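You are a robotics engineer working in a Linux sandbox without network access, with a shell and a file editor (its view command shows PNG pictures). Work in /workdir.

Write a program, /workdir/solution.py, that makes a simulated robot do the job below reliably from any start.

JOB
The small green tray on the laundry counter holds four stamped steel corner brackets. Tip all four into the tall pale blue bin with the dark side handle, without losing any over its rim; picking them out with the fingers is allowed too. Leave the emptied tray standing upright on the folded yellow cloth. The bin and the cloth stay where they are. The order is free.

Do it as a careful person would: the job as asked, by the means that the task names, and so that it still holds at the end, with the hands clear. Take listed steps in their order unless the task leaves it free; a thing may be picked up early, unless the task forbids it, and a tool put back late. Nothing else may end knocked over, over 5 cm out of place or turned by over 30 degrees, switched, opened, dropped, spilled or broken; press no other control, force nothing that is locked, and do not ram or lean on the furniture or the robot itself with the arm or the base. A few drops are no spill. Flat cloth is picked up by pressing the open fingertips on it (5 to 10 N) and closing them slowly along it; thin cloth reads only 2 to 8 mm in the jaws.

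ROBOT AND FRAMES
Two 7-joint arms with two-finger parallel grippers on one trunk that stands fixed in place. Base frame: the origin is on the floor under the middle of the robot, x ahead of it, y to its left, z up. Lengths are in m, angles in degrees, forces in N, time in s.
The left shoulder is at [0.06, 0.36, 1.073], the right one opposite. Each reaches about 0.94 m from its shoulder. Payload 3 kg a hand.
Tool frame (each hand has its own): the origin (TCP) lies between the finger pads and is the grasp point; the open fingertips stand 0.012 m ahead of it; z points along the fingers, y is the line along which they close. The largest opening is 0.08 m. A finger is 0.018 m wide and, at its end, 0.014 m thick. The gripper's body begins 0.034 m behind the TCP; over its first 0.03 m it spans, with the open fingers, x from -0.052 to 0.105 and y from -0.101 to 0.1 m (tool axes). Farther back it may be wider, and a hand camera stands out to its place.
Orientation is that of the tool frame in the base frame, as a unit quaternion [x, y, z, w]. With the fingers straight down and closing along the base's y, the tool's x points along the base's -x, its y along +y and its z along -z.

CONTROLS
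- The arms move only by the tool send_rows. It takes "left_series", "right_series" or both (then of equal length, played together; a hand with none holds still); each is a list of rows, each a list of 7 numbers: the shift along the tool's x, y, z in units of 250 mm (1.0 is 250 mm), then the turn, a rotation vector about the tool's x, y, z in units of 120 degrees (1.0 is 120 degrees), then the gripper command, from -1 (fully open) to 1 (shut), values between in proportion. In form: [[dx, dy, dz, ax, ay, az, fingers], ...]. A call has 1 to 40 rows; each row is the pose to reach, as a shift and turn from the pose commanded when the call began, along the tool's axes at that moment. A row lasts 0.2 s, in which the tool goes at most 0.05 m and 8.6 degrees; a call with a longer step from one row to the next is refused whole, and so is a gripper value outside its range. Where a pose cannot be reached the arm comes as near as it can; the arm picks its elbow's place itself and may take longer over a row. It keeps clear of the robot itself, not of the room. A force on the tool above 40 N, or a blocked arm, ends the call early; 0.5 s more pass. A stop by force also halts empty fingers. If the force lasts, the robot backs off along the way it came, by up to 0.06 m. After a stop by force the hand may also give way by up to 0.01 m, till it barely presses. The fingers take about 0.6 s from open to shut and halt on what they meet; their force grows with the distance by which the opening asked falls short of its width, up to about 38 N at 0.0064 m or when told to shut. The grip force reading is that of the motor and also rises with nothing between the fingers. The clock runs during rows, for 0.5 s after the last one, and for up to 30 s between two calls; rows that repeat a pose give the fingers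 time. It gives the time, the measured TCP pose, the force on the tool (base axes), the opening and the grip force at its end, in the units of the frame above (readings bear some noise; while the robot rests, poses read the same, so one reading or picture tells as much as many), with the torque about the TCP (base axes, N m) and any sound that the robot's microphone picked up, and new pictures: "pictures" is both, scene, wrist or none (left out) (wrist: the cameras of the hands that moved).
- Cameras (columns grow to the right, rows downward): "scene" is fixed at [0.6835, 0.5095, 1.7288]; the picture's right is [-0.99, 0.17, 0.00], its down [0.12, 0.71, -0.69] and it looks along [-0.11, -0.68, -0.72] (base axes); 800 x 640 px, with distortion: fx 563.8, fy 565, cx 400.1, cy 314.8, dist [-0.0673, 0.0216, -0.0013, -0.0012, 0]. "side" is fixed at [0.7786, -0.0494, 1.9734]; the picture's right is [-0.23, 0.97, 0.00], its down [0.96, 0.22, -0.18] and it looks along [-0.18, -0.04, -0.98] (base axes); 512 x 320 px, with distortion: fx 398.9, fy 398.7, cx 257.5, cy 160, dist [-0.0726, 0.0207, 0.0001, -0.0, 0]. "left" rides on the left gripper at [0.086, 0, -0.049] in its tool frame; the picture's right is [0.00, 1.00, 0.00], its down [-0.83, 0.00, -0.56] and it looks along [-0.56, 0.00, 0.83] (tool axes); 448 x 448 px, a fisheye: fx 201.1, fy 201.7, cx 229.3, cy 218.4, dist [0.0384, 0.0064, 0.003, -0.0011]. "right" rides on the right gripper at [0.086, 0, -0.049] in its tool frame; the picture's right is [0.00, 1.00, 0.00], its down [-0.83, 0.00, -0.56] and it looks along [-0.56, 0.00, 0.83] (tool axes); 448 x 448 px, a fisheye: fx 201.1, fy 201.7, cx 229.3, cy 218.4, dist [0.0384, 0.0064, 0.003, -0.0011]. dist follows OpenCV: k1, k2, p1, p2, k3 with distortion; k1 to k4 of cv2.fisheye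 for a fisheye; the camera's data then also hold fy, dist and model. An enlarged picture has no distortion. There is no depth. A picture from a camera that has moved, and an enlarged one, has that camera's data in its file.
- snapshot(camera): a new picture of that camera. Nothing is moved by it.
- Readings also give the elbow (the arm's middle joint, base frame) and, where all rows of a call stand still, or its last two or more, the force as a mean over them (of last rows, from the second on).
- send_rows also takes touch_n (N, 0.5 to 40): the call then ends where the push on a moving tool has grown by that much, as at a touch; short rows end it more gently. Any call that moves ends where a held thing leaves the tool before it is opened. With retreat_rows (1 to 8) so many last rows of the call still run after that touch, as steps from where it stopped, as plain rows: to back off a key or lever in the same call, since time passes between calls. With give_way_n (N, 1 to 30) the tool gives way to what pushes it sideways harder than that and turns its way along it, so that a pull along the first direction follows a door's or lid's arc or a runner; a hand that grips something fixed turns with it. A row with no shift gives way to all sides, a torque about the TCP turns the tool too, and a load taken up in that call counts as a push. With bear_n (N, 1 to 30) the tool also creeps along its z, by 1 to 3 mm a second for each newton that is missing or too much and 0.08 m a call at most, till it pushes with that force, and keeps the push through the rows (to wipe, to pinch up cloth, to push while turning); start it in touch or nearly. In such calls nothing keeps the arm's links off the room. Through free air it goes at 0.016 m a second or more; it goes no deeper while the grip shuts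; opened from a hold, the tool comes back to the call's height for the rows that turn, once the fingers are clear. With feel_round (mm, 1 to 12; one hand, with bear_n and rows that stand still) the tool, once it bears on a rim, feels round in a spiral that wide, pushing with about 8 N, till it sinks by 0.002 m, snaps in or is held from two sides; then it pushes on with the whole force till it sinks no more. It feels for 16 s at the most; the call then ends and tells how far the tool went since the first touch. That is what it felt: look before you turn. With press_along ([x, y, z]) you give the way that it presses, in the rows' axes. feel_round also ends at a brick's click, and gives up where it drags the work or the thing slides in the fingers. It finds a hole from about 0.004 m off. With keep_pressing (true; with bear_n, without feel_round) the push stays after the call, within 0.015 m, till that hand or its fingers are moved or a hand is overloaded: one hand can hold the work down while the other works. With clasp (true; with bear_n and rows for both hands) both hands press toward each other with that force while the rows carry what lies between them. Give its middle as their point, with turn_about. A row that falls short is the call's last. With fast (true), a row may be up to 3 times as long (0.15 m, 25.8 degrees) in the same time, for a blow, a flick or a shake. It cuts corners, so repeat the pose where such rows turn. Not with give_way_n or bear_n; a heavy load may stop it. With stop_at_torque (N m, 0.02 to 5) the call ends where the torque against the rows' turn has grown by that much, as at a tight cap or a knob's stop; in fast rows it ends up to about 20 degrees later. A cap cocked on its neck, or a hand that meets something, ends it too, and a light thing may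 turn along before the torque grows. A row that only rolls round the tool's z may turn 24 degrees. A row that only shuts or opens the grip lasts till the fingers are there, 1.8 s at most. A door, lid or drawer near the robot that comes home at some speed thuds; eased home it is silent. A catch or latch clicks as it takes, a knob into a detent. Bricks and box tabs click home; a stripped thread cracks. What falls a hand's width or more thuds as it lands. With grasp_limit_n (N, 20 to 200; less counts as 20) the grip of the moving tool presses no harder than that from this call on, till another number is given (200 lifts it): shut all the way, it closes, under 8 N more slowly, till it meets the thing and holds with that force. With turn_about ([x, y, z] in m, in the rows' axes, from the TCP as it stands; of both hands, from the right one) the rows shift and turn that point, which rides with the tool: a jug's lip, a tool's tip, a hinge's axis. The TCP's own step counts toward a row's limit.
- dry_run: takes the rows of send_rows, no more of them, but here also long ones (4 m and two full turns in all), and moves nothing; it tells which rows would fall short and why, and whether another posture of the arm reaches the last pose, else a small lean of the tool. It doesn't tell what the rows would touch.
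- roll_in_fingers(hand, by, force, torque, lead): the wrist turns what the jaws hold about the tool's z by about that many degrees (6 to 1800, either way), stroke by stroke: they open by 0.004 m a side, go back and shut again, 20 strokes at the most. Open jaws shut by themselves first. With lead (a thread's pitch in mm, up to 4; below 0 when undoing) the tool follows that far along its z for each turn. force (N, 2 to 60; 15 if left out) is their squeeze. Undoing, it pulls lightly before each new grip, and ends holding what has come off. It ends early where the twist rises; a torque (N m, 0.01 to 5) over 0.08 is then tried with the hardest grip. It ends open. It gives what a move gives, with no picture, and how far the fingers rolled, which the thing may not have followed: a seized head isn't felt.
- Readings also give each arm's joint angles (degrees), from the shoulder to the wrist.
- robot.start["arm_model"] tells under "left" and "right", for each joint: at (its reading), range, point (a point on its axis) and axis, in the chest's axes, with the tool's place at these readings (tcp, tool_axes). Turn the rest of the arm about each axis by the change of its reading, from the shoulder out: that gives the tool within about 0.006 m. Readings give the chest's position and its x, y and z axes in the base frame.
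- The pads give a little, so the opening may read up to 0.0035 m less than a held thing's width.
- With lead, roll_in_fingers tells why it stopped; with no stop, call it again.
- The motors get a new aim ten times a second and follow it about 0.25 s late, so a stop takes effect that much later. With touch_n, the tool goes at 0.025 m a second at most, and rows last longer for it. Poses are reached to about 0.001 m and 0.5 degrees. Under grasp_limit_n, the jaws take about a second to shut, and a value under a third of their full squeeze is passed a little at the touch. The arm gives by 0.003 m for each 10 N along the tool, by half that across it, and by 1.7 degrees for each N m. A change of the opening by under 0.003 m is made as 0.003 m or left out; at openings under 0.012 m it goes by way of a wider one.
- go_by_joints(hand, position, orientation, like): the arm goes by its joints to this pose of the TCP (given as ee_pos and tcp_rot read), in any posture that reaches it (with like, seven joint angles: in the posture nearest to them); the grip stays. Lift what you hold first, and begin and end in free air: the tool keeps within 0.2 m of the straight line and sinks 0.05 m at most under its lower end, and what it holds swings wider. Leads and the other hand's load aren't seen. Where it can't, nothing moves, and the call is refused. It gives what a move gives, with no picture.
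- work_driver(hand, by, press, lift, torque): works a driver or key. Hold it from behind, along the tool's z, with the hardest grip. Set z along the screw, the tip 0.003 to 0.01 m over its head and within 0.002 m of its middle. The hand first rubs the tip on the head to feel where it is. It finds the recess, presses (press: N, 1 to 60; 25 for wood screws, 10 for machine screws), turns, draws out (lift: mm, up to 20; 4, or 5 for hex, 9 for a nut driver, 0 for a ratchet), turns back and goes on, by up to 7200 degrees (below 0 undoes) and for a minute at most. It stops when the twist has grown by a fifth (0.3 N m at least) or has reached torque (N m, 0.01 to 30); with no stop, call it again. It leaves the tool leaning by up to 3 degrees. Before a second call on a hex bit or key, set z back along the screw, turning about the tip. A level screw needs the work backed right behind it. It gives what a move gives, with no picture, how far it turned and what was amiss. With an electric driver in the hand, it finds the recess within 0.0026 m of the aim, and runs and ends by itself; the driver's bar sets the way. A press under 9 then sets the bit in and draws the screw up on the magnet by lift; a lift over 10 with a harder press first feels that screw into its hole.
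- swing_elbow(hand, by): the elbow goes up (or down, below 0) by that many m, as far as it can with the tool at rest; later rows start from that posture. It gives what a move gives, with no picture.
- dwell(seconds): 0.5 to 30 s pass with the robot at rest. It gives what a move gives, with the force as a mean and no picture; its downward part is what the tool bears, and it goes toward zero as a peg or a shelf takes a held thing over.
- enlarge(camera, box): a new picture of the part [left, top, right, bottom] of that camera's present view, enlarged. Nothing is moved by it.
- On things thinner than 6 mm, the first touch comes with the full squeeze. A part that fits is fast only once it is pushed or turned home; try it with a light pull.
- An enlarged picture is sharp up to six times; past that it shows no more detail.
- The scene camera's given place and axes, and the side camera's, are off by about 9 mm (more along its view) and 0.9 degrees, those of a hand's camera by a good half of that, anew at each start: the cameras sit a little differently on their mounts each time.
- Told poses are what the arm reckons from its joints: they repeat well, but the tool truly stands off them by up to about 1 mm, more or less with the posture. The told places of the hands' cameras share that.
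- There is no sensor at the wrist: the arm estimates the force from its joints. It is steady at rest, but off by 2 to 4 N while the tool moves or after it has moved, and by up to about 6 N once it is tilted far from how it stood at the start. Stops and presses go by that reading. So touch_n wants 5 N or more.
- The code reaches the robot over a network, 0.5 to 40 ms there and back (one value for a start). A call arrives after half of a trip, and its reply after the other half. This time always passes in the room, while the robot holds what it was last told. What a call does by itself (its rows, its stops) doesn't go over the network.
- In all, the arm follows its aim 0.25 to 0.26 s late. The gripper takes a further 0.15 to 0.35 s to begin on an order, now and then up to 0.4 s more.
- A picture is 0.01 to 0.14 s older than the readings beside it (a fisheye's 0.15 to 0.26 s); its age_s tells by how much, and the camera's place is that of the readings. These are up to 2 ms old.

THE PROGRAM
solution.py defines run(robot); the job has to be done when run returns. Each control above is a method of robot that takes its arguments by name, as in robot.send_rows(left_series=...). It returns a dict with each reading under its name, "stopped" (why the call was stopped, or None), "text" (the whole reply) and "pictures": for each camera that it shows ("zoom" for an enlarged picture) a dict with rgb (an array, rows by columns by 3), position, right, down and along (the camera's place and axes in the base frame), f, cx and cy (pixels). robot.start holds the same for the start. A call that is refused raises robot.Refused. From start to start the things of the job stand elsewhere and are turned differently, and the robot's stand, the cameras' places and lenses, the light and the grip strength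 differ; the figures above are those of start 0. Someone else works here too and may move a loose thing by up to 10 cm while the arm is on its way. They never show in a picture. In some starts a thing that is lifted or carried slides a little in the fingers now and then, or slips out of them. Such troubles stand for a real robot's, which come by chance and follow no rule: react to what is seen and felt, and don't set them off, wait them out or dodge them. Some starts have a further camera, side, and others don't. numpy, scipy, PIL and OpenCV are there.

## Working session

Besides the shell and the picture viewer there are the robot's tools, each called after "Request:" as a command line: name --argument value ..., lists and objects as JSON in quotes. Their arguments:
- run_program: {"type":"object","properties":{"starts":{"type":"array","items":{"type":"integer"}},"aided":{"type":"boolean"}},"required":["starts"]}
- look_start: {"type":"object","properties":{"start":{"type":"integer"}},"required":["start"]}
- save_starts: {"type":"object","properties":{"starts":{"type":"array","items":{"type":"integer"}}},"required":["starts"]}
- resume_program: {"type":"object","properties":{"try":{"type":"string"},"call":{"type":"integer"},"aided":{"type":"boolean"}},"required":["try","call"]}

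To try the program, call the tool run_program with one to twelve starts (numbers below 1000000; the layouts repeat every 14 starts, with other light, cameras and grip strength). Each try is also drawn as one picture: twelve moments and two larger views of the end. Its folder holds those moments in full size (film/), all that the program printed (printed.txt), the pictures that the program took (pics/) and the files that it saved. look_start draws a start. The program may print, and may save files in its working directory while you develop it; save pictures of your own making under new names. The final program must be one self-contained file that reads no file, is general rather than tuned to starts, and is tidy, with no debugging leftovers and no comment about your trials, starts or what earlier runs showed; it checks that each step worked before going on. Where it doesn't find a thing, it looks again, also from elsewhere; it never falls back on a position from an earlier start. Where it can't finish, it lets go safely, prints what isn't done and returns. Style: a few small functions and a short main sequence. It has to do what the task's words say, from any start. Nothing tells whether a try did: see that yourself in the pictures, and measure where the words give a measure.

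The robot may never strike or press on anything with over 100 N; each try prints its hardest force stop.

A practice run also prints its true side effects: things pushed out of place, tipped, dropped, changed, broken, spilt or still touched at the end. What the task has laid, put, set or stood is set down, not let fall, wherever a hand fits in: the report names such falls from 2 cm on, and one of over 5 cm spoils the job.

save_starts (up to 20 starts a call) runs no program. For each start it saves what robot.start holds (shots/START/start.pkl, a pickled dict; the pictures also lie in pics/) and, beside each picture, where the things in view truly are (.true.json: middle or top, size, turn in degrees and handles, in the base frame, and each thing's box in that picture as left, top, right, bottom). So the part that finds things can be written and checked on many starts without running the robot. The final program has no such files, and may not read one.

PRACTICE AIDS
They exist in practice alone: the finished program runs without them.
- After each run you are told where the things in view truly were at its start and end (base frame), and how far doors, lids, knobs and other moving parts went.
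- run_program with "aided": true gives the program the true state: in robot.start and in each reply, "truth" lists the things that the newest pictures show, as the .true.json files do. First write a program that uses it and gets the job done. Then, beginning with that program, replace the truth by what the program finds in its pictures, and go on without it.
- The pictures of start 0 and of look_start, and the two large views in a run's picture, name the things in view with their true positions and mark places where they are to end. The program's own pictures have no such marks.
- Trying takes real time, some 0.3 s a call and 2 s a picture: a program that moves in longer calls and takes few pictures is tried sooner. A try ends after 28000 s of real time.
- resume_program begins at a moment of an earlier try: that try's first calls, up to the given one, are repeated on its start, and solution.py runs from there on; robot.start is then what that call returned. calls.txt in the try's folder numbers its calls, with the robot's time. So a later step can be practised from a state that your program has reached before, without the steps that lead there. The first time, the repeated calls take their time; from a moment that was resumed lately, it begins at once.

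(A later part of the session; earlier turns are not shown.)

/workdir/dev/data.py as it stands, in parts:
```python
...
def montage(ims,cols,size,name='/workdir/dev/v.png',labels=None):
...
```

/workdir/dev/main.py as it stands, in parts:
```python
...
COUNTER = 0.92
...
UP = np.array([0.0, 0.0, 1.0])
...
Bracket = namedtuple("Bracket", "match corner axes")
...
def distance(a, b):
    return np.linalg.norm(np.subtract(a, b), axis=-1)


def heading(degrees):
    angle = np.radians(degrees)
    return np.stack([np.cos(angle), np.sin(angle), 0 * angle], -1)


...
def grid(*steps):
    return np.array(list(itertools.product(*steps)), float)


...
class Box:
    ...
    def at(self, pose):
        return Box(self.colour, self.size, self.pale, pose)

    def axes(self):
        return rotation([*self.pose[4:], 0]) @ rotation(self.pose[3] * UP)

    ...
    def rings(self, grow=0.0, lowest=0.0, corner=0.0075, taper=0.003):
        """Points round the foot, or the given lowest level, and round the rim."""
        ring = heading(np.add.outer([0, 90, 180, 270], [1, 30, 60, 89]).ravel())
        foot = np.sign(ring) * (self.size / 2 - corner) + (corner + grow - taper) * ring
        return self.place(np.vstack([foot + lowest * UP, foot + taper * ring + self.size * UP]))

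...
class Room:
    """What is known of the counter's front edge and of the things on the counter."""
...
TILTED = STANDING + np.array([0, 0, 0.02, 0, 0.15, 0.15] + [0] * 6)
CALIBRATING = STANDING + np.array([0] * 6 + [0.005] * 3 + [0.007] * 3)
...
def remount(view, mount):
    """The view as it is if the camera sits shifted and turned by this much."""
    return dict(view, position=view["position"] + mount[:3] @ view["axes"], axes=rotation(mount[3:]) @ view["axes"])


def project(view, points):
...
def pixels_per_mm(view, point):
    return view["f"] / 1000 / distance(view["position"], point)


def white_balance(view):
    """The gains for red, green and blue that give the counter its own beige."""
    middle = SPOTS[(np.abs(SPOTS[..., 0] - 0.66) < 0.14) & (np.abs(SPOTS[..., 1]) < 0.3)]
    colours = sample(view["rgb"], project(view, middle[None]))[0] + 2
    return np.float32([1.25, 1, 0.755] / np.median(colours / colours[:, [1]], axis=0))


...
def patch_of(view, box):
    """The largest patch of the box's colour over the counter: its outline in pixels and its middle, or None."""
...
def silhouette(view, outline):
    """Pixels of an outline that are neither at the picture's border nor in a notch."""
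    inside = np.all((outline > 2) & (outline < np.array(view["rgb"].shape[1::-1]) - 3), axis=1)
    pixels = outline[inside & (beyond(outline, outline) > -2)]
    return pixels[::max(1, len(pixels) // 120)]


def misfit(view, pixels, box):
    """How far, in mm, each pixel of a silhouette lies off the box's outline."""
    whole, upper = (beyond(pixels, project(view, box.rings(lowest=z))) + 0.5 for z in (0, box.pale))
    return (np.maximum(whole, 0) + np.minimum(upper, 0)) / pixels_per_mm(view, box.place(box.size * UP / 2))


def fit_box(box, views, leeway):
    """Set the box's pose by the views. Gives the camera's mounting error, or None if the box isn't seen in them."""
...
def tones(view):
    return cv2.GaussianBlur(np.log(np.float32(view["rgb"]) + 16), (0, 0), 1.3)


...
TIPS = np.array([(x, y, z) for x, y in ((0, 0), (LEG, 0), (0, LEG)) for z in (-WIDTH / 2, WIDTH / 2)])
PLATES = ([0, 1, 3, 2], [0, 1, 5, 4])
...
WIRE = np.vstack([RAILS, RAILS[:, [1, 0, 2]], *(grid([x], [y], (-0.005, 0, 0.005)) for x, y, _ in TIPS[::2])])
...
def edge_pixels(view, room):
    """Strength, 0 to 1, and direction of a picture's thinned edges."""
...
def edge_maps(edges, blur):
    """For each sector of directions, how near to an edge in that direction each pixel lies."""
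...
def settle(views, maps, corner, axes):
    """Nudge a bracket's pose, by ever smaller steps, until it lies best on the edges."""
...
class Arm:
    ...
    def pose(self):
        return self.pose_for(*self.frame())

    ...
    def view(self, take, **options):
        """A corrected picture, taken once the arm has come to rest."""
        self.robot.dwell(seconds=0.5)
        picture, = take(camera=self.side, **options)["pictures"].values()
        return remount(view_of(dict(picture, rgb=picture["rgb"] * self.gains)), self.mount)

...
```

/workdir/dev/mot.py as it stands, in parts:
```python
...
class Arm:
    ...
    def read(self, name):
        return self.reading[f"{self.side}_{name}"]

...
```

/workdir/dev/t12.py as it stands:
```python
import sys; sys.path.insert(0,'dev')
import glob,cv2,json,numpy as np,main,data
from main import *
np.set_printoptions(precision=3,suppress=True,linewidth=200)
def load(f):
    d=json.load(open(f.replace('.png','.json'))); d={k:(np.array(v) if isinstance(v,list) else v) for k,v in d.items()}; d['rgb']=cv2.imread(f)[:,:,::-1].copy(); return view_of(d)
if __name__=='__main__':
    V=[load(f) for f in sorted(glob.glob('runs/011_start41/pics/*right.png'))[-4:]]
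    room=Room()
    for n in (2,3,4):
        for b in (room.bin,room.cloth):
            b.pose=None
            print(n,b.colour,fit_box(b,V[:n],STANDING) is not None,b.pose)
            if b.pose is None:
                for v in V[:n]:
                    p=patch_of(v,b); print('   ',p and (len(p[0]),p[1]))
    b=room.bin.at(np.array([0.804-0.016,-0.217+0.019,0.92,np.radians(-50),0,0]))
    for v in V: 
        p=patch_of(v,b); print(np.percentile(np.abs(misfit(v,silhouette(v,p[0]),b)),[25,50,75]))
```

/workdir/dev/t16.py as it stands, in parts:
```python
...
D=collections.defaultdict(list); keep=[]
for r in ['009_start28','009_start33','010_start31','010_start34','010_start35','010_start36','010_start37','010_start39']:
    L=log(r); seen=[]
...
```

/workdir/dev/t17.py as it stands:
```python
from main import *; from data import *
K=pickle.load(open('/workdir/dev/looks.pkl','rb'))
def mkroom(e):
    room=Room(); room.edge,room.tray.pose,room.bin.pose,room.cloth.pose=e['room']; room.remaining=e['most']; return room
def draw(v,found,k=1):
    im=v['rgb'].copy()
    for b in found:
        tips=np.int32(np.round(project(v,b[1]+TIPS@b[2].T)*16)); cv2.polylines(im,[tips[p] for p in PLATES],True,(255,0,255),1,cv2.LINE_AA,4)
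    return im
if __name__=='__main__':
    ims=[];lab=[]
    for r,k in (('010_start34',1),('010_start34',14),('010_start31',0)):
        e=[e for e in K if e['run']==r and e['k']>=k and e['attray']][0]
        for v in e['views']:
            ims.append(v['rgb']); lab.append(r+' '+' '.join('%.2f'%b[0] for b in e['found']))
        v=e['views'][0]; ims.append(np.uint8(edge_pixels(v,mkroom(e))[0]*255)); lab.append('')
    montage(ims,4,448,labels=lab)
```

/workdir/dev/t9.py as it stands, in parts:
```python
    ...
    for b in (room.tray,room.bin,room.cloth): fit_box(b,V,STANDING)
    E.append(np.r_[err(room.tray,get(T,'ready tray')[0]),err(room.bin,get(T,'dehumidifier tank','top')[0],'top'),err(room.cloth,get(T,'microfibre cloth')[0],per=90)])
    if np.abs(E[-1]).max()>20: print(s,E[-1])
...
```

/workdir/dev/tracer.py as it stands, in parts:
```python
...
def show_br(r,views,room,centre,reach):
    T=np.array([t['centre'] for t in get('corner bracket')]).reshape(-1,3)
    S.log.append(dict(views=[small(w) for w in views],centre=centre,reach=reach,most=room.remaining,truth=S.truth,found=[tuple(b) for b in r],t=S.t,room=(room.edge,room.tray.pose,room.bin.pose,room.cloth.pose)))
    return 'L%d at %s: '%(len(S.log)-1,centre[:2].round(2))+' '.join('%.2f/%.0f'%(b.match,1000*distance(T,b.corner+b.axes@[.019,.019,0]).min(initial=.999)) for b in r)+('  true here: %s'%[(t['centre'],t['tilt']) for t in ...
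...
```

```bash
cd /workdir; tail -15 runs/013_start47/out.txt | cut -c1-200; python dev/digest.py 013_start42 013_start43 013_start44 013_start46 | grep -v "go FAILED" | cut -c1-260 | head -150
```

```text
                                                                                                                                           ~~~~~~~~~~~~~~~~^^^^^^^^^^^^^^^^^^^^^^^^^^^
  File "/workdir/dev/main.py", line 276, in changed_spots
    change *= (SPOTS[..., 0] > room.edge) & (gap(SPOTS + 0.01 * UP, [room.bin.block(), room.tray.block()]) > 0)
                                                                                       ~~~~~~~~~~~~~~~^^
  File "/workdir/dev/main.py", line 94, in block
    return Block(self.place(self.size * UP / 2), self.size, self.axes(), margin)
                 ~~~~~~~~~~^^^^^^^^^^^^^^^^^^^^
  File "/workdir/dev/main.py", line 85, in place
    return points @ self.axes().T + self.pose[:3]
                    ~~~~~~~~~^^
  File "/workdir/dev/main.py", line 82, in axes
    return rotation([*self.pose[4:], 0]) @ rotation(self.pose[3] * UP)
                      ~~~~~~~~~^^^^
TypeError: 'NoneType' object is not subscriptable
  34.1  real 34 s
== 013_start42
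31 L0 at [ 0.73 -0.01]: 0.50/4 0.46/3 0.40/4 0.39/3
50 move_tray #32 True to [ 0.658 -0.028 0.92 ]
61 L1 at [ 0.65 -0.02]: 0.38/4 0.35/4 0.32/4 0.30/3 +
107 L2 at [ 0.65 -0.02]: 0.36/3 0.34/3 0.33/3
128 look_around A1 spots [([0.78, 0.0], 100), ([0.75, -0.06], 64), ([0.73, 0.02], 67), ([0.59, -0.05], 43), ([0.66, -0.11], 83), ([0.8, -0.04], 109)] true [[0.62, -0.021, 0.944], [0.661, 0.007, 0.944], [0.689, -0.034, 0.944]]
139 L3 at [0.78 0. ]: 
139 best_pinch NONE
152 L4 at [ 0.75 -0.06]: 0.42/5
167 FUMBLE [ 0.706 -0.021 1.046]
167 drop_in_bin #112 False
179 L5 at [ 0.65 -0.02]: 0.38/3 0.33/2 0.32/4
200 look_around A2 spots [([0.78, 0.0], 101), ([0.75, -0.06], 65), ([0.73, 0.02], 67), ([0.59, -0.05], 43), ([0.65, -0.11], 86), ([0.8, -0.04], 110)] true [[0.62, -0.021, 0.944], [0.661, 0.007, 0.944], [0.688, -0.033, 0.944]]
211 L6 at [0.78 0. ]: 
211 best_pinch NONE
223 L7 at [ 0.75 -0.06]: 0.43/5
240 FUMBLE [ 0.723 -0.089 1.135]
240 drop_in_bin #165 False
252 L8 at [ 0.65 -0.02]: 0.40/6 0.35/5 0.32/2 T[([0.687, -0.023, 0.944], 90)]
269 FUMBLE [ 0.635 -0.008 1.047]
269 drop_in_bin #186 False
281 L9 at [ 0.65 -0.02]: 0.39/5 0.33/2 0.33/5 T[([0.687, -0.023, 0.944], 90)] +
322 L10 at [ 0.65 -0.02]: 0.34/3 0.33/6 T[([0.687, -0.023, 0.944], 90)]
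342 look_around A3 spots [([0.78, 0.0], 98), ([0.75, -0.06], 71), ([0.72, 0.03], 65), ([0.59, -0.05], 92), ([0.66, -0.11], 93), ([0.8, -0.04], 112)] true [[0.661, 0.007, 0.944], [0.687, -0.023, 0.944]]
353 L11 at [0.78 0. ]: T[([0.687, -0.023, 0.944], 90)]
353 best_pinch NONE
366 L12 at [ 0.75 -0.06]: T[([0.687, -0.023, 0.944], 90)]
366 best_pinch NONE
379 L13 at [0.72 0.03]: 0.40/5 0.28/3 T[([0.687, -0.023, 0.944], 90)] +
423 L14 at [ 0.65 -0.02]: 0.32/4 T[([0.687, -0.023, 0.944], 90)]
442 look_around A4 spots [([0.78, 0.0], 98), ([0.74, -0.07], 71), ([0.72, 0.03], 65), ([0.59, -0.05], 101), ([0.66, -0.11], 93), ([0.61, 0.04], 97)] true [[0.861, -0.266, 0.932], [0.687, -0.023, 0.944]]
453 L15 at [0.78 0. ]: T[([0.687, -0.023, 0.944], 90)]
453 best_pinch NONE
465 L16 at [ 0.74 -0.07]: 0.34/7 T[([0.687, -0.023, 0.944], 90)]
479 L17 at [0.72 0.03]: 0.31/4 T[([0.687, -0.023, 0.944], 90)]
479 best_pinch 3.4 [ 0.686 -0.001 0.96 1.547 -0.015 0.561] 0.016
492 take #341 False width 0.0160
502 L18 at [ 0.65 -0.02]: 0.29/3 T[([0.686, -0.018, 0.944], 90)]
502 best_pinch 5.6 [ 0.688 0.001 0.961 0.268 -0.01 2.11 ] 0.016
522 look_around A5 spots [([0.78, 0.0], 98), ([0.75, -0.06], 75), ([0.73, 0.02], 58), ([0.61, -0.08], 100), ([0.58, -0.04], 106), ([0.66, -0.11], 98)] true [[0.861, -0.266, 0.932], [0.686, -0.018, 0.944]]
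533 L19 at [0.78 0. ]: T[([0.686, -0.018, 0.944], 90)]
533 best_pinch NONE
545 L20 at [ 0.75 -0.06]: T[([0.686, -0.018, 0.944], 90)]
545 best_pinch NONE
558 L21 at [0.73 0.02]: 0.31/4 T[([0.686, -0.018, 0.944], 90)]
558 best_pinch 3.3 [ 0.686 0.004 0.96 0.917 0.007 -0.406] 0.016 +
619 move_tray #430 True to [0.689 0.209 0.941]
635 real 817 s
== 013_start43
29 L0 at [ 0.71 -0.02]: 0.49/3 0.45/4 0.43/4 0.43/2
48 move_tray #32 True to [ 0.65 -0.012 0.92 ]
61 L1 at [ 0.65 -0.01]: 0.48/3 0.45/3 0.39/2 0.36/3
80 FUMBLE [ 0.615 -0.049 1.09 ]
80 drop_in_bin #52 False
91 L2 at [ 0.65 -0.01]: 0.50/1 0.49/3 0.41/1 0.37/3 +
130 L3 at [ 0.65 -0.01]: 0.52/2 0.43/2 0.38/2
146 FUMBLE [ 0.663 -0.035 1.015]
146 drop_in_bin #97 False
158 L4 at [ 0.65 -0.01]: 0.53/2 0.45/2 0.35/3
177 FUMBLE [ 0.664 -0.105 1.135]
177 drop_in_bin #119 False
188 L5 at [ 0.65 -0.01]: 0.53/2 0.40/2 +
226 L6 at [ 0.65 -0.01]: 0.47/3 +
261 L7 at [ 0.65 -0.01]: 
261 best_pinch NONE
281 look_around A1 spots [([0.77, -0.02], 198), ([0.73, -0.07], 137), ([0.66, -0.16], 22), ([0.73, 0.02], 219), ([0.75, -0.34], 41), ([0.69, -0.08], 102)] true [[0.657, -0.182, 0.928]]
291 L8 at [ 0.77 -0.02]: 
291 best_pinch NONE
302 L9 at [ 0.73 -0.07]: 0.29/192
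302 best_pinch 5.9 [ 0.747 -0.019 0.952 11.021 15.024 -16.743] 0.016
316 L10 at [ 0.66 -0.16]: 0.43/4 T[([0.657, -0.182, 0.928], 90)]
316 best_pinch NONE
340 take #226 False width 0.0160
351 L11 at [ 0.65 -0.01]: 
351 best_pinch NONE
371 look_around A2 spots [([0.77, -0.02], 198), ([0.74, -0.06], 143), ([0.75, -0.34], 46), ([0.66, -0.16], 22), ([0.73, 0.02], 214), ([0.69, -0.08], 103)] true [[0.657, -0.182, 0.928]]
381 L12 at [ 0.77 -0.02]: 
381 best_pinch NONE
393 L13 at [ 0.74 -0.06]: 0.30/149
393 best_pinch NONE
401 L14 at [ 0.75 -0.34]: T[([0.709, -0.328, 0.944], 90), ([0.696, -0.329, 0.932], 90)]
401 best_pinch NONE
438 move_tray #294 True to [0.689 0.209 0.941]
Not done: 1 of the brackets are not known to be in the bin.
454 real 588 s
== 013_start44
30 L0 at [0.7 0.03]: 0.50/1 0.48/1 0.48/1 0.46/1
49 move_tray #32 True to [0.646 0.004 0.92 ]
62 L1 at [0.65 0. ]: 0.58/1 0.51/1 0.47/1 0.45/1
81 FUMBLE [0.621 0.001 1.12 ]
81 drop_in_bin #52 False
95 L2 at [0.65 0. ]: 0.50/1 0.50/1 0.45/1 0.44/1 +
150 L3 at [0.65 0. ]: 0.52/2 0.52/1 0.46/1
167 FUMBLE [ 0.671 -0.006 1.101]
167 drop_in_bin #109 False
181 L4 at [0.65 0. ]: 0.54/2 0.52/1 0.48/2
202 FUMBLE [ 0.684 -0.037 1.134]
202 drop_in_bin #133 False
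213 L5 at [0.65 0. ]: 0.51/1 0.50/1 0.44/1 T[([0.686, -0.004, 0.944], 90)] +
270 L6 at [0.65 0. ]: 0.50/2 0.48/1 +
324 L7 at [0.65 0. ]: 0.46/1 +
385 move_tray #255 True to [0.689 0.207 0.941]
402 real 533 s
== 013_start46
16 fit_box yellow 4 views [0.691 0.143 0.92 ] [98. 0. 0.] err [ -1. -19.] -90
28 L0 at [ 0.63 -0.06]: 0.45/3 0.43/1 0.40/2 0.39/1
50 FUMBLE [ 0.606 -0.109 1.135]
50 drop_in_bin #34 False
63 L1 at [ 0.63 -0.06]: 0.48/2 0.47/1 0.43/1 0.31/3 T[([0.578, -0.129, 0.948], 42)]
81 FUMBLE [ 0.641 -0.085 1.024]
81 drop_in_bin #55 False
94 L2 at [ 0.63 -0.06]: 0.53/2 0.51/1 0.50/1 0.32/2 T[([0.577, -0.129, 0.948], 41), ([0.605, -0.081, 0.932], 90)] +
134 L3 at [ 0.63 -0.06]: 0.51/2 0.51/0 0.38/2 T[([0.577, -0.129, 0.948], 41), ([0.605, -0.081, 0.932], 90)]
152 FUMBLE [ 0.587 -0.118 1.105]
152 drop_in_bin #100 False
165 L4 at [ 0.63 -0.06]: 0.52/1 0.46/3 T[([0.605, -0.08, 0.932], 90)] +
202 L5 at [ 0.63 -0.06]: 0.51/1 T[([0.605, -0.08, 0.932], 90)]
202 best_pinch 5.0 [ 0.619 -0.091 0.939 49.322 1.077 -0.926] 0.016 +
239 L6 at [ 0.63 -0.06]: 
239 best_pinch NONE
259 look_around A1 spots [([0.52, -0.13], 14), ([0.54, -0.18], 41), ([0.69, -0.29], 35), ([0.73, 0.48], 660), ([0.92, 0.42], 695), ([0.86, 0.44], 682)] true [[0.514, -0.146, 0.928]]
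269 L7 at [ 0.52 -0.13]: 0.42/1 T[([0.514, -0.146, 0.928], 90)]
269 best_pinch 3.7 [ 0.499 -0.127 0.936 -0.119 0.003 1.445] 0.016 +
329 move_tray #218 True to [0.69 0.158 0.941]
362 real 435 s
```

```bash
cd /workdir; grep fit_box runs/013_start42/out.txt | head -12; head -12 runs/013_start47/out.txt | cut -c1-150; cat > dev/t20.py <<'E'
from t17 import *
L=log('013_start42'); ims=[]
for k in (0,1):
  e=L[k]; room=mkroom(e); t=[t for t in e['truth'] if t['name']=='ready tray'][0]
  true=room.tray.at(np.r_[t['centre'][:2],.92,np.radians(t['yaw']),0,0]); print(room.tray.pose,true.pose)
  for v in e['views']:
    c=project(v,e['centre']+0.012*UP); h=int(90*pixels_per_mm(v,e['centre'])); K_=600/(2*h)
    im=cv2.resize(cv2.getRectSubPix(v['rgb'],(2*h,2*h),tuple(map(float,c))),(600,600),interpolation=cv2.INTER_CUBIC); f=lambda q:np.int32(((q-c+h)*K_-.5)*16)
    im=np.uint8(255*(im/255.)**.7)
    cv2.polylines(im,[cv2.convexHull(f(project(v,room.tray.rings())))],True,(255,0,0),1,cv2.LINE_AA,4)
    for q in f(silhouette(v,patch_of(v,room.tray)[0])): cv2.circle(im,tuple(q),20,(0,0,255),-1,cv2.LINE_AA,4)
    for t in e['truth']:
        if t['name']=='corner bracket':
            a=heading(t['yaw']); tips=f(project(v,np.r_[(t['centre']-.019*a)[:2],.925]+TIPS@np.stack([a,UP,np.cross(a,UP)],-1).T)); cv2.polylines(im,[tips[p] for p in PLATES],True,(255,255,0),1,cv2.LINE_AA,4)
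    ims.append(im)
montage(ims,3,600)
E
python dev/t20.py
```

```text
  17.6  fit_box blue 4 views [ 0.786 -0.298  0.92 ] [-16.   0.   0.] err [-4. -9.] -1 
  17.6  fit_box yellow 4 views [0.684 0.202 0.92 ] [97.  0.  0.] err [ -8. -10.] 89 
  31.1  fit_box green 3 views [ 0.734 -0.009  0.92 ] [124.   0.   0.] err [1. 2.] -1 
  31.1  fit_box blue 4 views [ 0.789 -0.29   0.92 ] [-17.   0.   0.] err [-1. -1.] -2 
  31.1  fit_box yellow 4 views [0.692 0.211 0.92 ] [97.  0.  0.] err [ 0. -1.] 89 
  61.6  fit_box green 3 views [ 0.654 -0.024  0.92 ] [123.  -1.   1.] err [0. 2.] -1 
 107.8  fit_box green 3 views [ 0.654 -0.024  0.919] [123.  -1.   2.] err [0. 2.] -1 
 179.6  fit_box green 3 views [ 0.654 -0.024  0.92 ] [123.  -1.   2.] err [0. 2.] -1 
 252.5  fit_box green 3 views [ 0.654 -0.025  0.92 ] [123.  -1.   1.] err [0. 1.] -1 
 281.4  fit_box green 3 views [ 0.654 -0.024  0.92 ] [123.  -1.   1.] err [0. 2.] -1 
 322.2  fit_box green 3 views [ 0.654 -0.024  0.919] [123.  -1.   1.] err [0. 2.] -1 
 423.2  fit_box green 3 views [ 0.654 -0.024  0.919] [123.  -1.   2.] err [0. 2.] -1 
  17.4  fit_box blue 4 views [ 0.615 -0.27   0.92 ] [76.  0.  0.] err [-12.  -1.] -1 
  17.4  fit_box yellow FAILED 
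Traceback (most recent call last):
  File "/workdir/dev/tracer.py", line 74, in run
    try: (job or main.run)(Rec(robot))
         ~~~~~~~~~~~~~~~~~^^^^^^^^^^^^
  File "/workdir/dev/main.py", line 909, in run
    empty_tray(right, room, survey(right, room))
                            ~~~~~~^^^^^^^^^^^^^
  File "/workdir/dev/main.py", line 652, in survey
    wide = look_around(arm)
  File "/workdir/dev/tracer.py", line 23, in g
[ 0.73372493 -0.00928463  0.92        2.16522055  0.          0.        ] [ 0.733      -0.011       0.92       -0.95993109  0.          0.        ]
[ 0.65420158 -0.02417108  0.91957702  2.15306116 -0.01484165  0.02538402] [ 0.654      -0.026       0.92       -0.97738438  0.          0.        ]
```

View /workdir/dev/v.png

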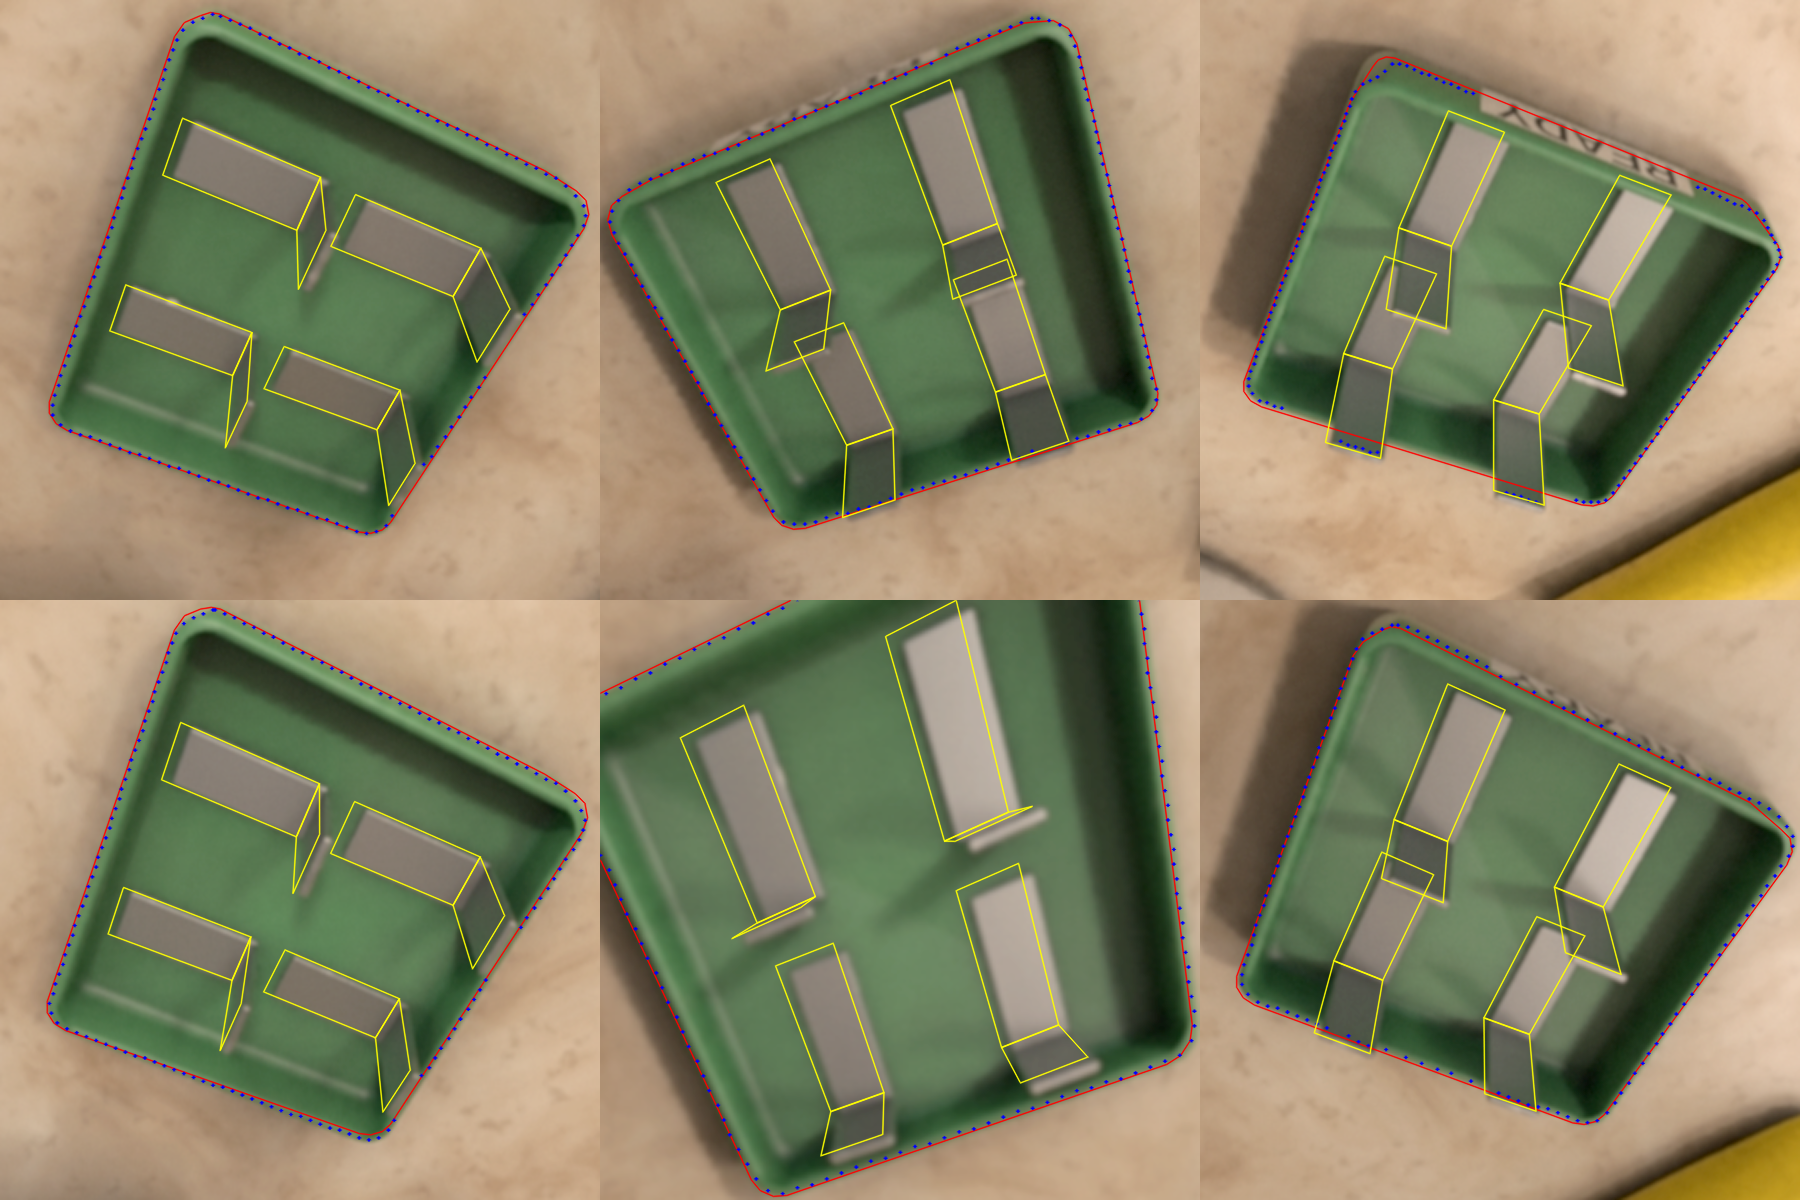

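```bash
cd /workdir; python - <<'E'
s=open('dev/main.py').read()
a='''    return view["f"] / 1000 / distance(view["position"], point)
'''
assert a in s
s=s.replace(a,'''    return np.linalg.norm(project(view, point + 0.001 * np.eye(3)) - project(view, point)) / np.sqrt(2)
''')
open('dev/main.py','w').write(s)
E
cat > dev/t21.py <<'E'
from t17 import *; import main,sys
np.set_printoptions(precision=1,suppress=True,linewidth=220)
old=main.colour_mask
def half(view,colour,k=7,share=.5):
    m=old(view,colour)
    if colour!='green': return m
    r,g,b=np.moveaxis(cv2.GaussianBlur(np.float32(view['rgb']),(0,0),1.0),-1,0); tint=g-0.8*r
    return m|(cv2.dilate(m,np.ones((5,5)))&(tint>share*cv2.dilate(tint,np.ones((k,k)))))
def truebr(e):
    out=[]
    for t in e['truth']:
        if t['name']=='corner bracket' and t['tilt']==0 and abs(t['centre'][2]-.944)<.001 and distance(t['centre'][:2],e['room'][1][:2])<.06:
            a=heading(t['yaw']); out.append(Bracket(0,np.r_[(t['centre']-.019*a)[:2],.925],np.stack([a,UP,np.cross(a,UP)],-1)))
    return out
def score(e,V,room):
    maps=[edge_maps(edge_pixels(v,room),0.55*pixels_per_mm(v,e['centre'])) for v in V]; T=truebr(e)
    F=[max((settle(V,maps,b.corner+d,b.axes) for d in (0*UP,.002*UP,-.002*UP)),key=lambda b:b.match) for b in T]
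    return np.mean([f.match for f in F]),np.mean([(f.corner+f.axes@WIRE.mean(0)-b.corner-b.axes@WIRE.mean(0))*1000 for f,b in zip(F,T)],0)
LOGS={r:log(r)[:2] for r in ['013_start42','013_start43','013_start44','013_start45','013_start46']}
def evaluate(calibrate):
    for r,L in LOGS.items():
        room=mkroom(L[0]); m=calibrate(room,L[0]['views']); out=''
        for e in L:
            V=[remount(v,m) for v in e['views']]; room=mkroom(e); fit_box(room.tray,V,TILTED)
            s,d=score(e,V,room); out+=' | %.2f %s'%(s,d)
        print(r[-2:],m*1000,out)
if __name__=='__main__':
    print('as is'); evaluate(lambda room,V:np.zeros(6))
    main.colour_mask=half; print('half'); evaluate(lambda room,V:fit_box(room.tray,V,CALIBRATING))
E
python dev/t21.py
```

```text
as is
42 [0. 0. 0. 0. 0. 0.]  | 0.44 [-0.2  1.9  2.5] | 0.37 [-0.4  2.2  2.2]
43 [0. 0. 0. 0. 0. 0.]  | 0.47 [-0.6  0.5  3.4] | 0.45 [-0.4  0.3  2.5]
44 [0. 0. 0. 0. 0. 0.]  | 0.49 [ 0.7 -0.4  0.2] | 0.51 [ 0.8 -0.2  0.6]
45 [0. 0. 0. 0. 0. 0.]  | 0.49 [-0.2  1.3  1.9] | 0.48 [-0.5  0.7  1.8]
46 [0. 0. 0. 0. 0. 0.]  | 0.44 [-0.8  0.2  1.1] | 0.48 [-0.7  0.5  1. ]
half
42 [-0.2  1.   1.3 -4.8  0.9 -1.1]  | 0.45 [0.2 1.5 1.7] | 0.38 [-0.3  1.7  1.8]
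43 [ 0.4 -0.7  1.1  1.   1.6  0.2]  | 0.47 [-0.6  0.6  2.5] | 0.44 [-0.3  0.5  2.1]
44 [ 0.2  0.2  1.  -1.1  0.9  4.2]  | 0.49 [ 0.7 -0.7  0.7] | 0.51 [ 0.9 -0.5  0.4]
45 [ 0.1  0.   1.2 -1.7  0.5  2.7]  | 0.50 [0.  1.1 1. ] | 0.49 [-0.1  0.8  1.3]
46 [-0.1 -0.2  0.9  0.4  0.1  0.4]  | 0.44 [-0.8  0.1  1.5] | 0.48 [-0.5  0.5  1. ]
```

```bash
cd /workdir; cat > dev/t22.py <<'E'
from t21 import *
def plan(view,spots):
    grey=np.log(np.float32(view['rgb']).mean(-1)+16)
    flat=cv2.remap(grey,np.float32(project(view,spots)),None,cv2.INTER_LINEAR,borderValue=np.nan)
    return flat
def calib(room,V,show=False):
    line=np.arange(-.13,.13,.001); c=room.tray.pose
    spots=np.stack(np.meshgrid(c[0]+line,c[1]+line,COUNTER),-1)[:,:,0]
    pats=[]
    for v in V:
        grey=np.log(np.float32(v['rgb']).mean(-1)+16)
        for box in (room.tray,room.bin,room.cloth):
            m=cv2.fillPoly(np.zeros(grey.shape,np.uint8),[cv2.convexHull(np.int32(np.clip(project(v,box.rings(0.006)),-3000,3000)))],1); grey[m>0]=np.nan
        pats.append(grey)
    def planes(mount,s):
        out=[]
        for v,g in zip(V,pats):
            f=cv2.remap(g,np.float32(project(remount(v,mount),spots)),None,cv2.INTER_LINEAR,borderValue=np.nan); f[spots[...,0]<room.edge+.015]=np.nan
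            out.append(np.tanh((cv2.GaussianBlur(f,(0,0),s,)-cv2.GaussianBlur(f,(9,9),4))/0.02))
        return out
    scale=np.array([.005]*3+[.007]*3); x=np.zeros(6)
    for s in (1.6,1.0):
        def res(x):
            P=planes(x*scale,s); return np.r_[np.nan_to_num(np.concatenate([(a-b)[::2,::2].ravel() for a,b in itertools.combinations(P,2)])*W)*0.5,x]
        P=planes(x*scale,s); W=np.concatenate([cv2.erode(np.uint8(np.isfinite(a-b)),np.ones((7,7)))[::2,::2].ravel() for a,b in itertools.combinations(P,2)])
        for it in range(8):
            r=res(x); J=np.stack([(res(x+d)-res(x-d))/.2 for d in np.eye(6)*.1],-1); x=x-np.linalg.lstsq(J,r,rcond=None)[0]
    if show: IM.extend(np.uint8(np.nan_to_num(np.dstack(planes(k*x*scale,1)))*127+128) for k in (0,1))
    return x*scale
IM=[]
evaluate(lambda room,V:calib(room,V,True)); montage(IM[::2]+IM[1::2],5,360)
E
python dev/t22.py
```

```text
42 [-0.1 -0.5  1.1 -2.1  2.9  9.1]  | 0.50 [ 0.1  1.  -0. ] | 0.48 [0.2 1.1 0.6]
43 [ 0.6 -1.2  0.8 -0.1  2.2  7. ]  | 0.49 [-0.6  0.1  0.7] | 0.46 [-0.4 -0.   0.7]
44 [-0.6 -1.3 -0.3  3.8 -0.7  1.3]  | 0.52 [ 0.8 -1.  -0. ] | 0.53 [ 1.  -0.7 -0.7]
45 [-0.8 -0.4  1.4 -2.2 -1.3  0.5]  | 0.51 [-0.2  0.7  0.1] | 0.50 [-0.3  0.3 -0.1]
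46 [-0.6 -1.4  0.4  3.4  0.4  3.5]  | 0.50 [-0.6 -0.4  0.1] | 0.51 [-0.5 -0.4  0. ]
```

View /workdir/dev/v.png

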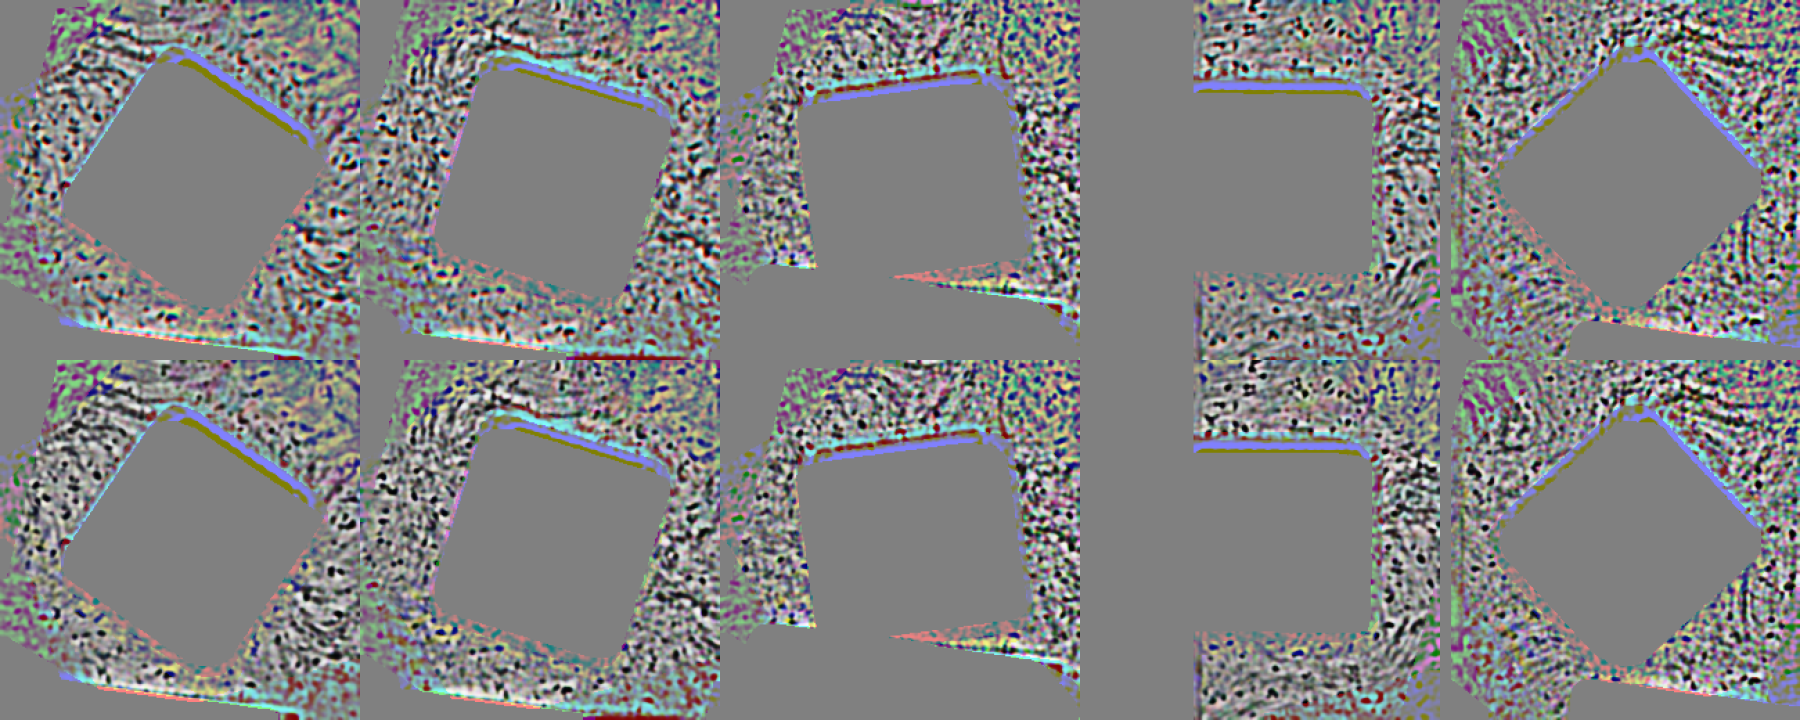

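```bash
cd /workdir; cat > dev/t23.py <<'E'
from t21 import *; import t21,time
from scipy.ndimage import map_coordinates
MOUNT=np.repeat([.005,.007],3)
def marbling(view, room, blur):
    grey, scale = tones(view).mean(-1), pixels_per_mm(view, room.tray.pose[:3])
    fine, coarse = (cv2.GaussianBlur(grey, (0, 0), k * blur * scale) for k in (1, 3))
    pattern = np.tanh((fine - coarse) / 0.015)
    for box in (room.tray, room.bin, room.cloth):
        cv2.fillPoly(pattern, [cv2.convexHull(np.int32(project(view, box.rings(0.012))))], 0)
    return pattern
def line_up(room, views, blurs=(2,1)):
    line=np.arange(-.14,.14,.002)
    spots = grid(room.tray.pose[0]+line, room.tray.pose[1]+line, [COUNTER]); spots=spots[spots[:,0]>room.edge+.02]
    steps=np.zeros(6)
    def residuals(steps, patterns):
        seen = np.array([map_coordinates(p, project(remount(v, steps * MOUNT), spots).T[::-1], order=1) for v, p in zip(views, patterns)])
        return np.r_[np.concatenate([(a - b) * (a * b != 0) for a, b in itertools.combinations(seen, 2)]), steps]
    def residuals2(steps, patterns):
        seen = np.array([map_coordinates(p, project(remount(v, steps * MOUNT), spots).T[::-1], order=1) for v, p in zip(views, patterns)])
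        return np.r_[(seen - seen.mean(0)).ravel(), steps]
    for blur in blurs:
        steps=least_squares(residuals if MODE else residuals2, steps, args=([marbling(v, room, blur) for v in views],),max_nfev=20).x
    return steps*MOUNT
for r in ['009_start28','009_start33','010_start37','010_start35']: t21.LOGS[r]=log(r)[:2]
for MODE,blurs in ((0,(2,1)),(0,(1.2,)),(1,(1.2,))):
    t0=time.time(); print(MODE,blurs); evaluate(lambda room,V:line_up(room,V,blurs)); print(time.time()-t0)
E
python dev/t23.py; cat > dev/t24.py <<'E'
from t12 import *
fs=sorted(glob.glob('/workdir/runs/013_start47/pics/*right.png')); g=white_balance(load(fs[0])); print(g,len(fs))
V=[dict(v,rgb=v['rgb']*g) for v in map(load,fs[1:5])]; b=Room().cloth.at(np.array([.692,.212,.92,.13,0,0])); ims=[]
for v in V:
    p=patch_of(v,b); im=np.uint8(np.clip(v['rgb'],0,255))
    if p:
        s=silhouette(v,p[0]); print(len(s),np.percentile(np.abs(misfit(v,s,b)),[25,50,75])); im[s[:,1],s[:,0]]=(0,0,255)
    cv2.polylines(im,[cv2.convexHull(np.int32(project(v,b.rings())))],True,(255,0,0),1); ims.append(im)
data.montage(ims,4,448)
E
python dev/t24.py
```

```text
0 (2, 1)
42 [-1.  -0.7 -0.  -0.1  0.2  0.2]  | 0.51 [0.3 1.1 0.5] | 0.43 [0.3 1.4 1. ]
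43 [-0.4 -1.   0.  -0.   0.   0.8]  | 0.48 [-0.7 -0.   1.2] | 0.44 [-0.7 -0.2  0.5]
44 [-0.4 -0.3 -0.  -0.   0.2  0.1]  | 0.52 [ 0.8 -0.9 -0.1] | 0.52 [ 0.9 -0.8 -0.7]
45 [-0.4 -0.7  0.6 -0.6 -0.   0. ]  | 0.51 [-0.3  0.9  0.3] | 0.49 [-0.5  0.3  0.8]
46 [-0.8 -0.3  0.   0.   0.1  0.2]  | 0.50 [-0.6 -0.3  0.3] | 0.51 [-0.3 -0.1  0. ]
28 [-1.6 -0.5 -0.1  0.   0.1  0.2]  | 0.50 [-0.6 -1.   0.4] | 0.52 [-0.7 -0.6  1. ]
33 [0.1 0.1 0.1 0.  0.  0. ]  | 0.50 [1.  0.1 0.6] | 0.51 [0.6 0.2 0.5]
37 [ 0.4 -1.  -0.2 -0.1  0.  -0. ]  | 0.54 [-0.4  0.5  0.1] | 0.53 [-0.6  1.   0.2]
35 [-0.2 -0.7  0.1 -0.   0.   0. ]  | 0.52 [-0.7  0.3  0.6] | 0.49 [-0.5  0.1 -0.6]
38.8877534866333
0 (1.2,)
42 [-0.8 -0.6  0.  -0.   0.4  0. ]  | 0.50 [0.2 1.1 0.6] | 0.42 [0.4 1.7 1.6]
43 [-0.3 -0.9 -0.  -0.   0.   0.3]  | 0.48 [-0.8  0.   1.4] | 0.44 [-0.5 -0.1  0.7]
44 [-0.5 -0.3 -0.  -0.   0.1  0.1]  | 0.52 [ 1.  -0.8 -0.1] | 0.53 [ 1.  -0.6 -0.5]
45 [-0.3 -0.6  0.2 -0.4  0.   0. ]  | 0.50 [-0.3  1.1  0.9] | 0.49 [-0.6  0.3  1.4]
46 [-0.6 -0.3  0.   0.   0.3  0.1]  | 0.49 [-0.6 -0.2  0.4] | 0.51 [-0.3  0.1  0.1]
28 [-1.2 -0.4 -0.1 -0.   0.3  0.1]  | 0.48 [-0.7 -0.7  0.7] | 0.51 [-0.7 -0.2  1.4]
33 [ 0.1  0.1  0.   0.  -0.   0. ]  | 0.50 [ 1.4 -0.   0.3] | 0.52 [ 0.7  0.3 -0.1]
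37 [ 0.2 -0.9 -0.  -0.  -0.  -0. ]  | 0.53 [-0.5  0.5  0.4] | 0.53 [-0.4  1.   0.6]
35 [-0.1 -0.6  0.  -0.1  0.   0. ]  | 0.52 [-0.5  0.1  0.6] | 0.49 [-0.7  0.2 -0.1]
33.284361124038696
1 (1.2,)
42 [-1.  -0.7 -0.  -0.1  0.5  0.6]  | 0.51 [0.3 1.  0.4] | 0.44 [0.2 1.3 1.1]
43 [-0.3 -1.  -0.   0.   0.1  1. ]  | 0.48 [-0.7  0.1  1. ] | 0.44 [-0.5 -0.3  0.7]
44 [-0.4 -0.3 -0.  -0.   0.2  0.2]  | 0.51 [ 0.8 -0.9  0.2] | 0.53 [ 0.8 -0.8 -0.4]
45 [-0.4 -0.8  0.8 -0.4 -0.   0.1]  | 0.51 [-0.4  0.9  0.3] | 0.49 [-0.6  0.2  1.1]
46 [-0.7 -0.3  0.1  0.   0.2  0.3]  | 0.50 [-0.6 -0.2  0.5] | 0.51 [-0.6 -0.3  0.4]
28 [-1.6 -0.5 -0.6 -0.   0.2  0.5]  | 0.51 [-0.6 -1.   0.5] | 0.52 [-0.8 -0.6  1.1]
33 [0.1 0.1 0.2 0.  0.1 0.1]  | 0.50 [1.  0.1 0.6] | 0.51 [0.6 0.2 0.3]
37 [ 0.3 -1.  -0.1 -0.2 -0.1 -0. ]  | 0.53 [-0.5  0.6 -0.1] | 0.53 [-0.6  1.1  0. ]
35 [-0.1 -0.7  0.2 -0.   0.   0. ]  | 0.52 [-0.7  0.3  0.7] | 0.49 [-0.7  0.3 -0.5]
31.94231390953064
[1.073 1.    0.978] 9
175 [ 8.643 11.611 20.761]
123 [ 5.823 11.885 14.577]
157 [ 5.357 13.759 16.759]
123 [ 9.165 14.141 16.284]
```

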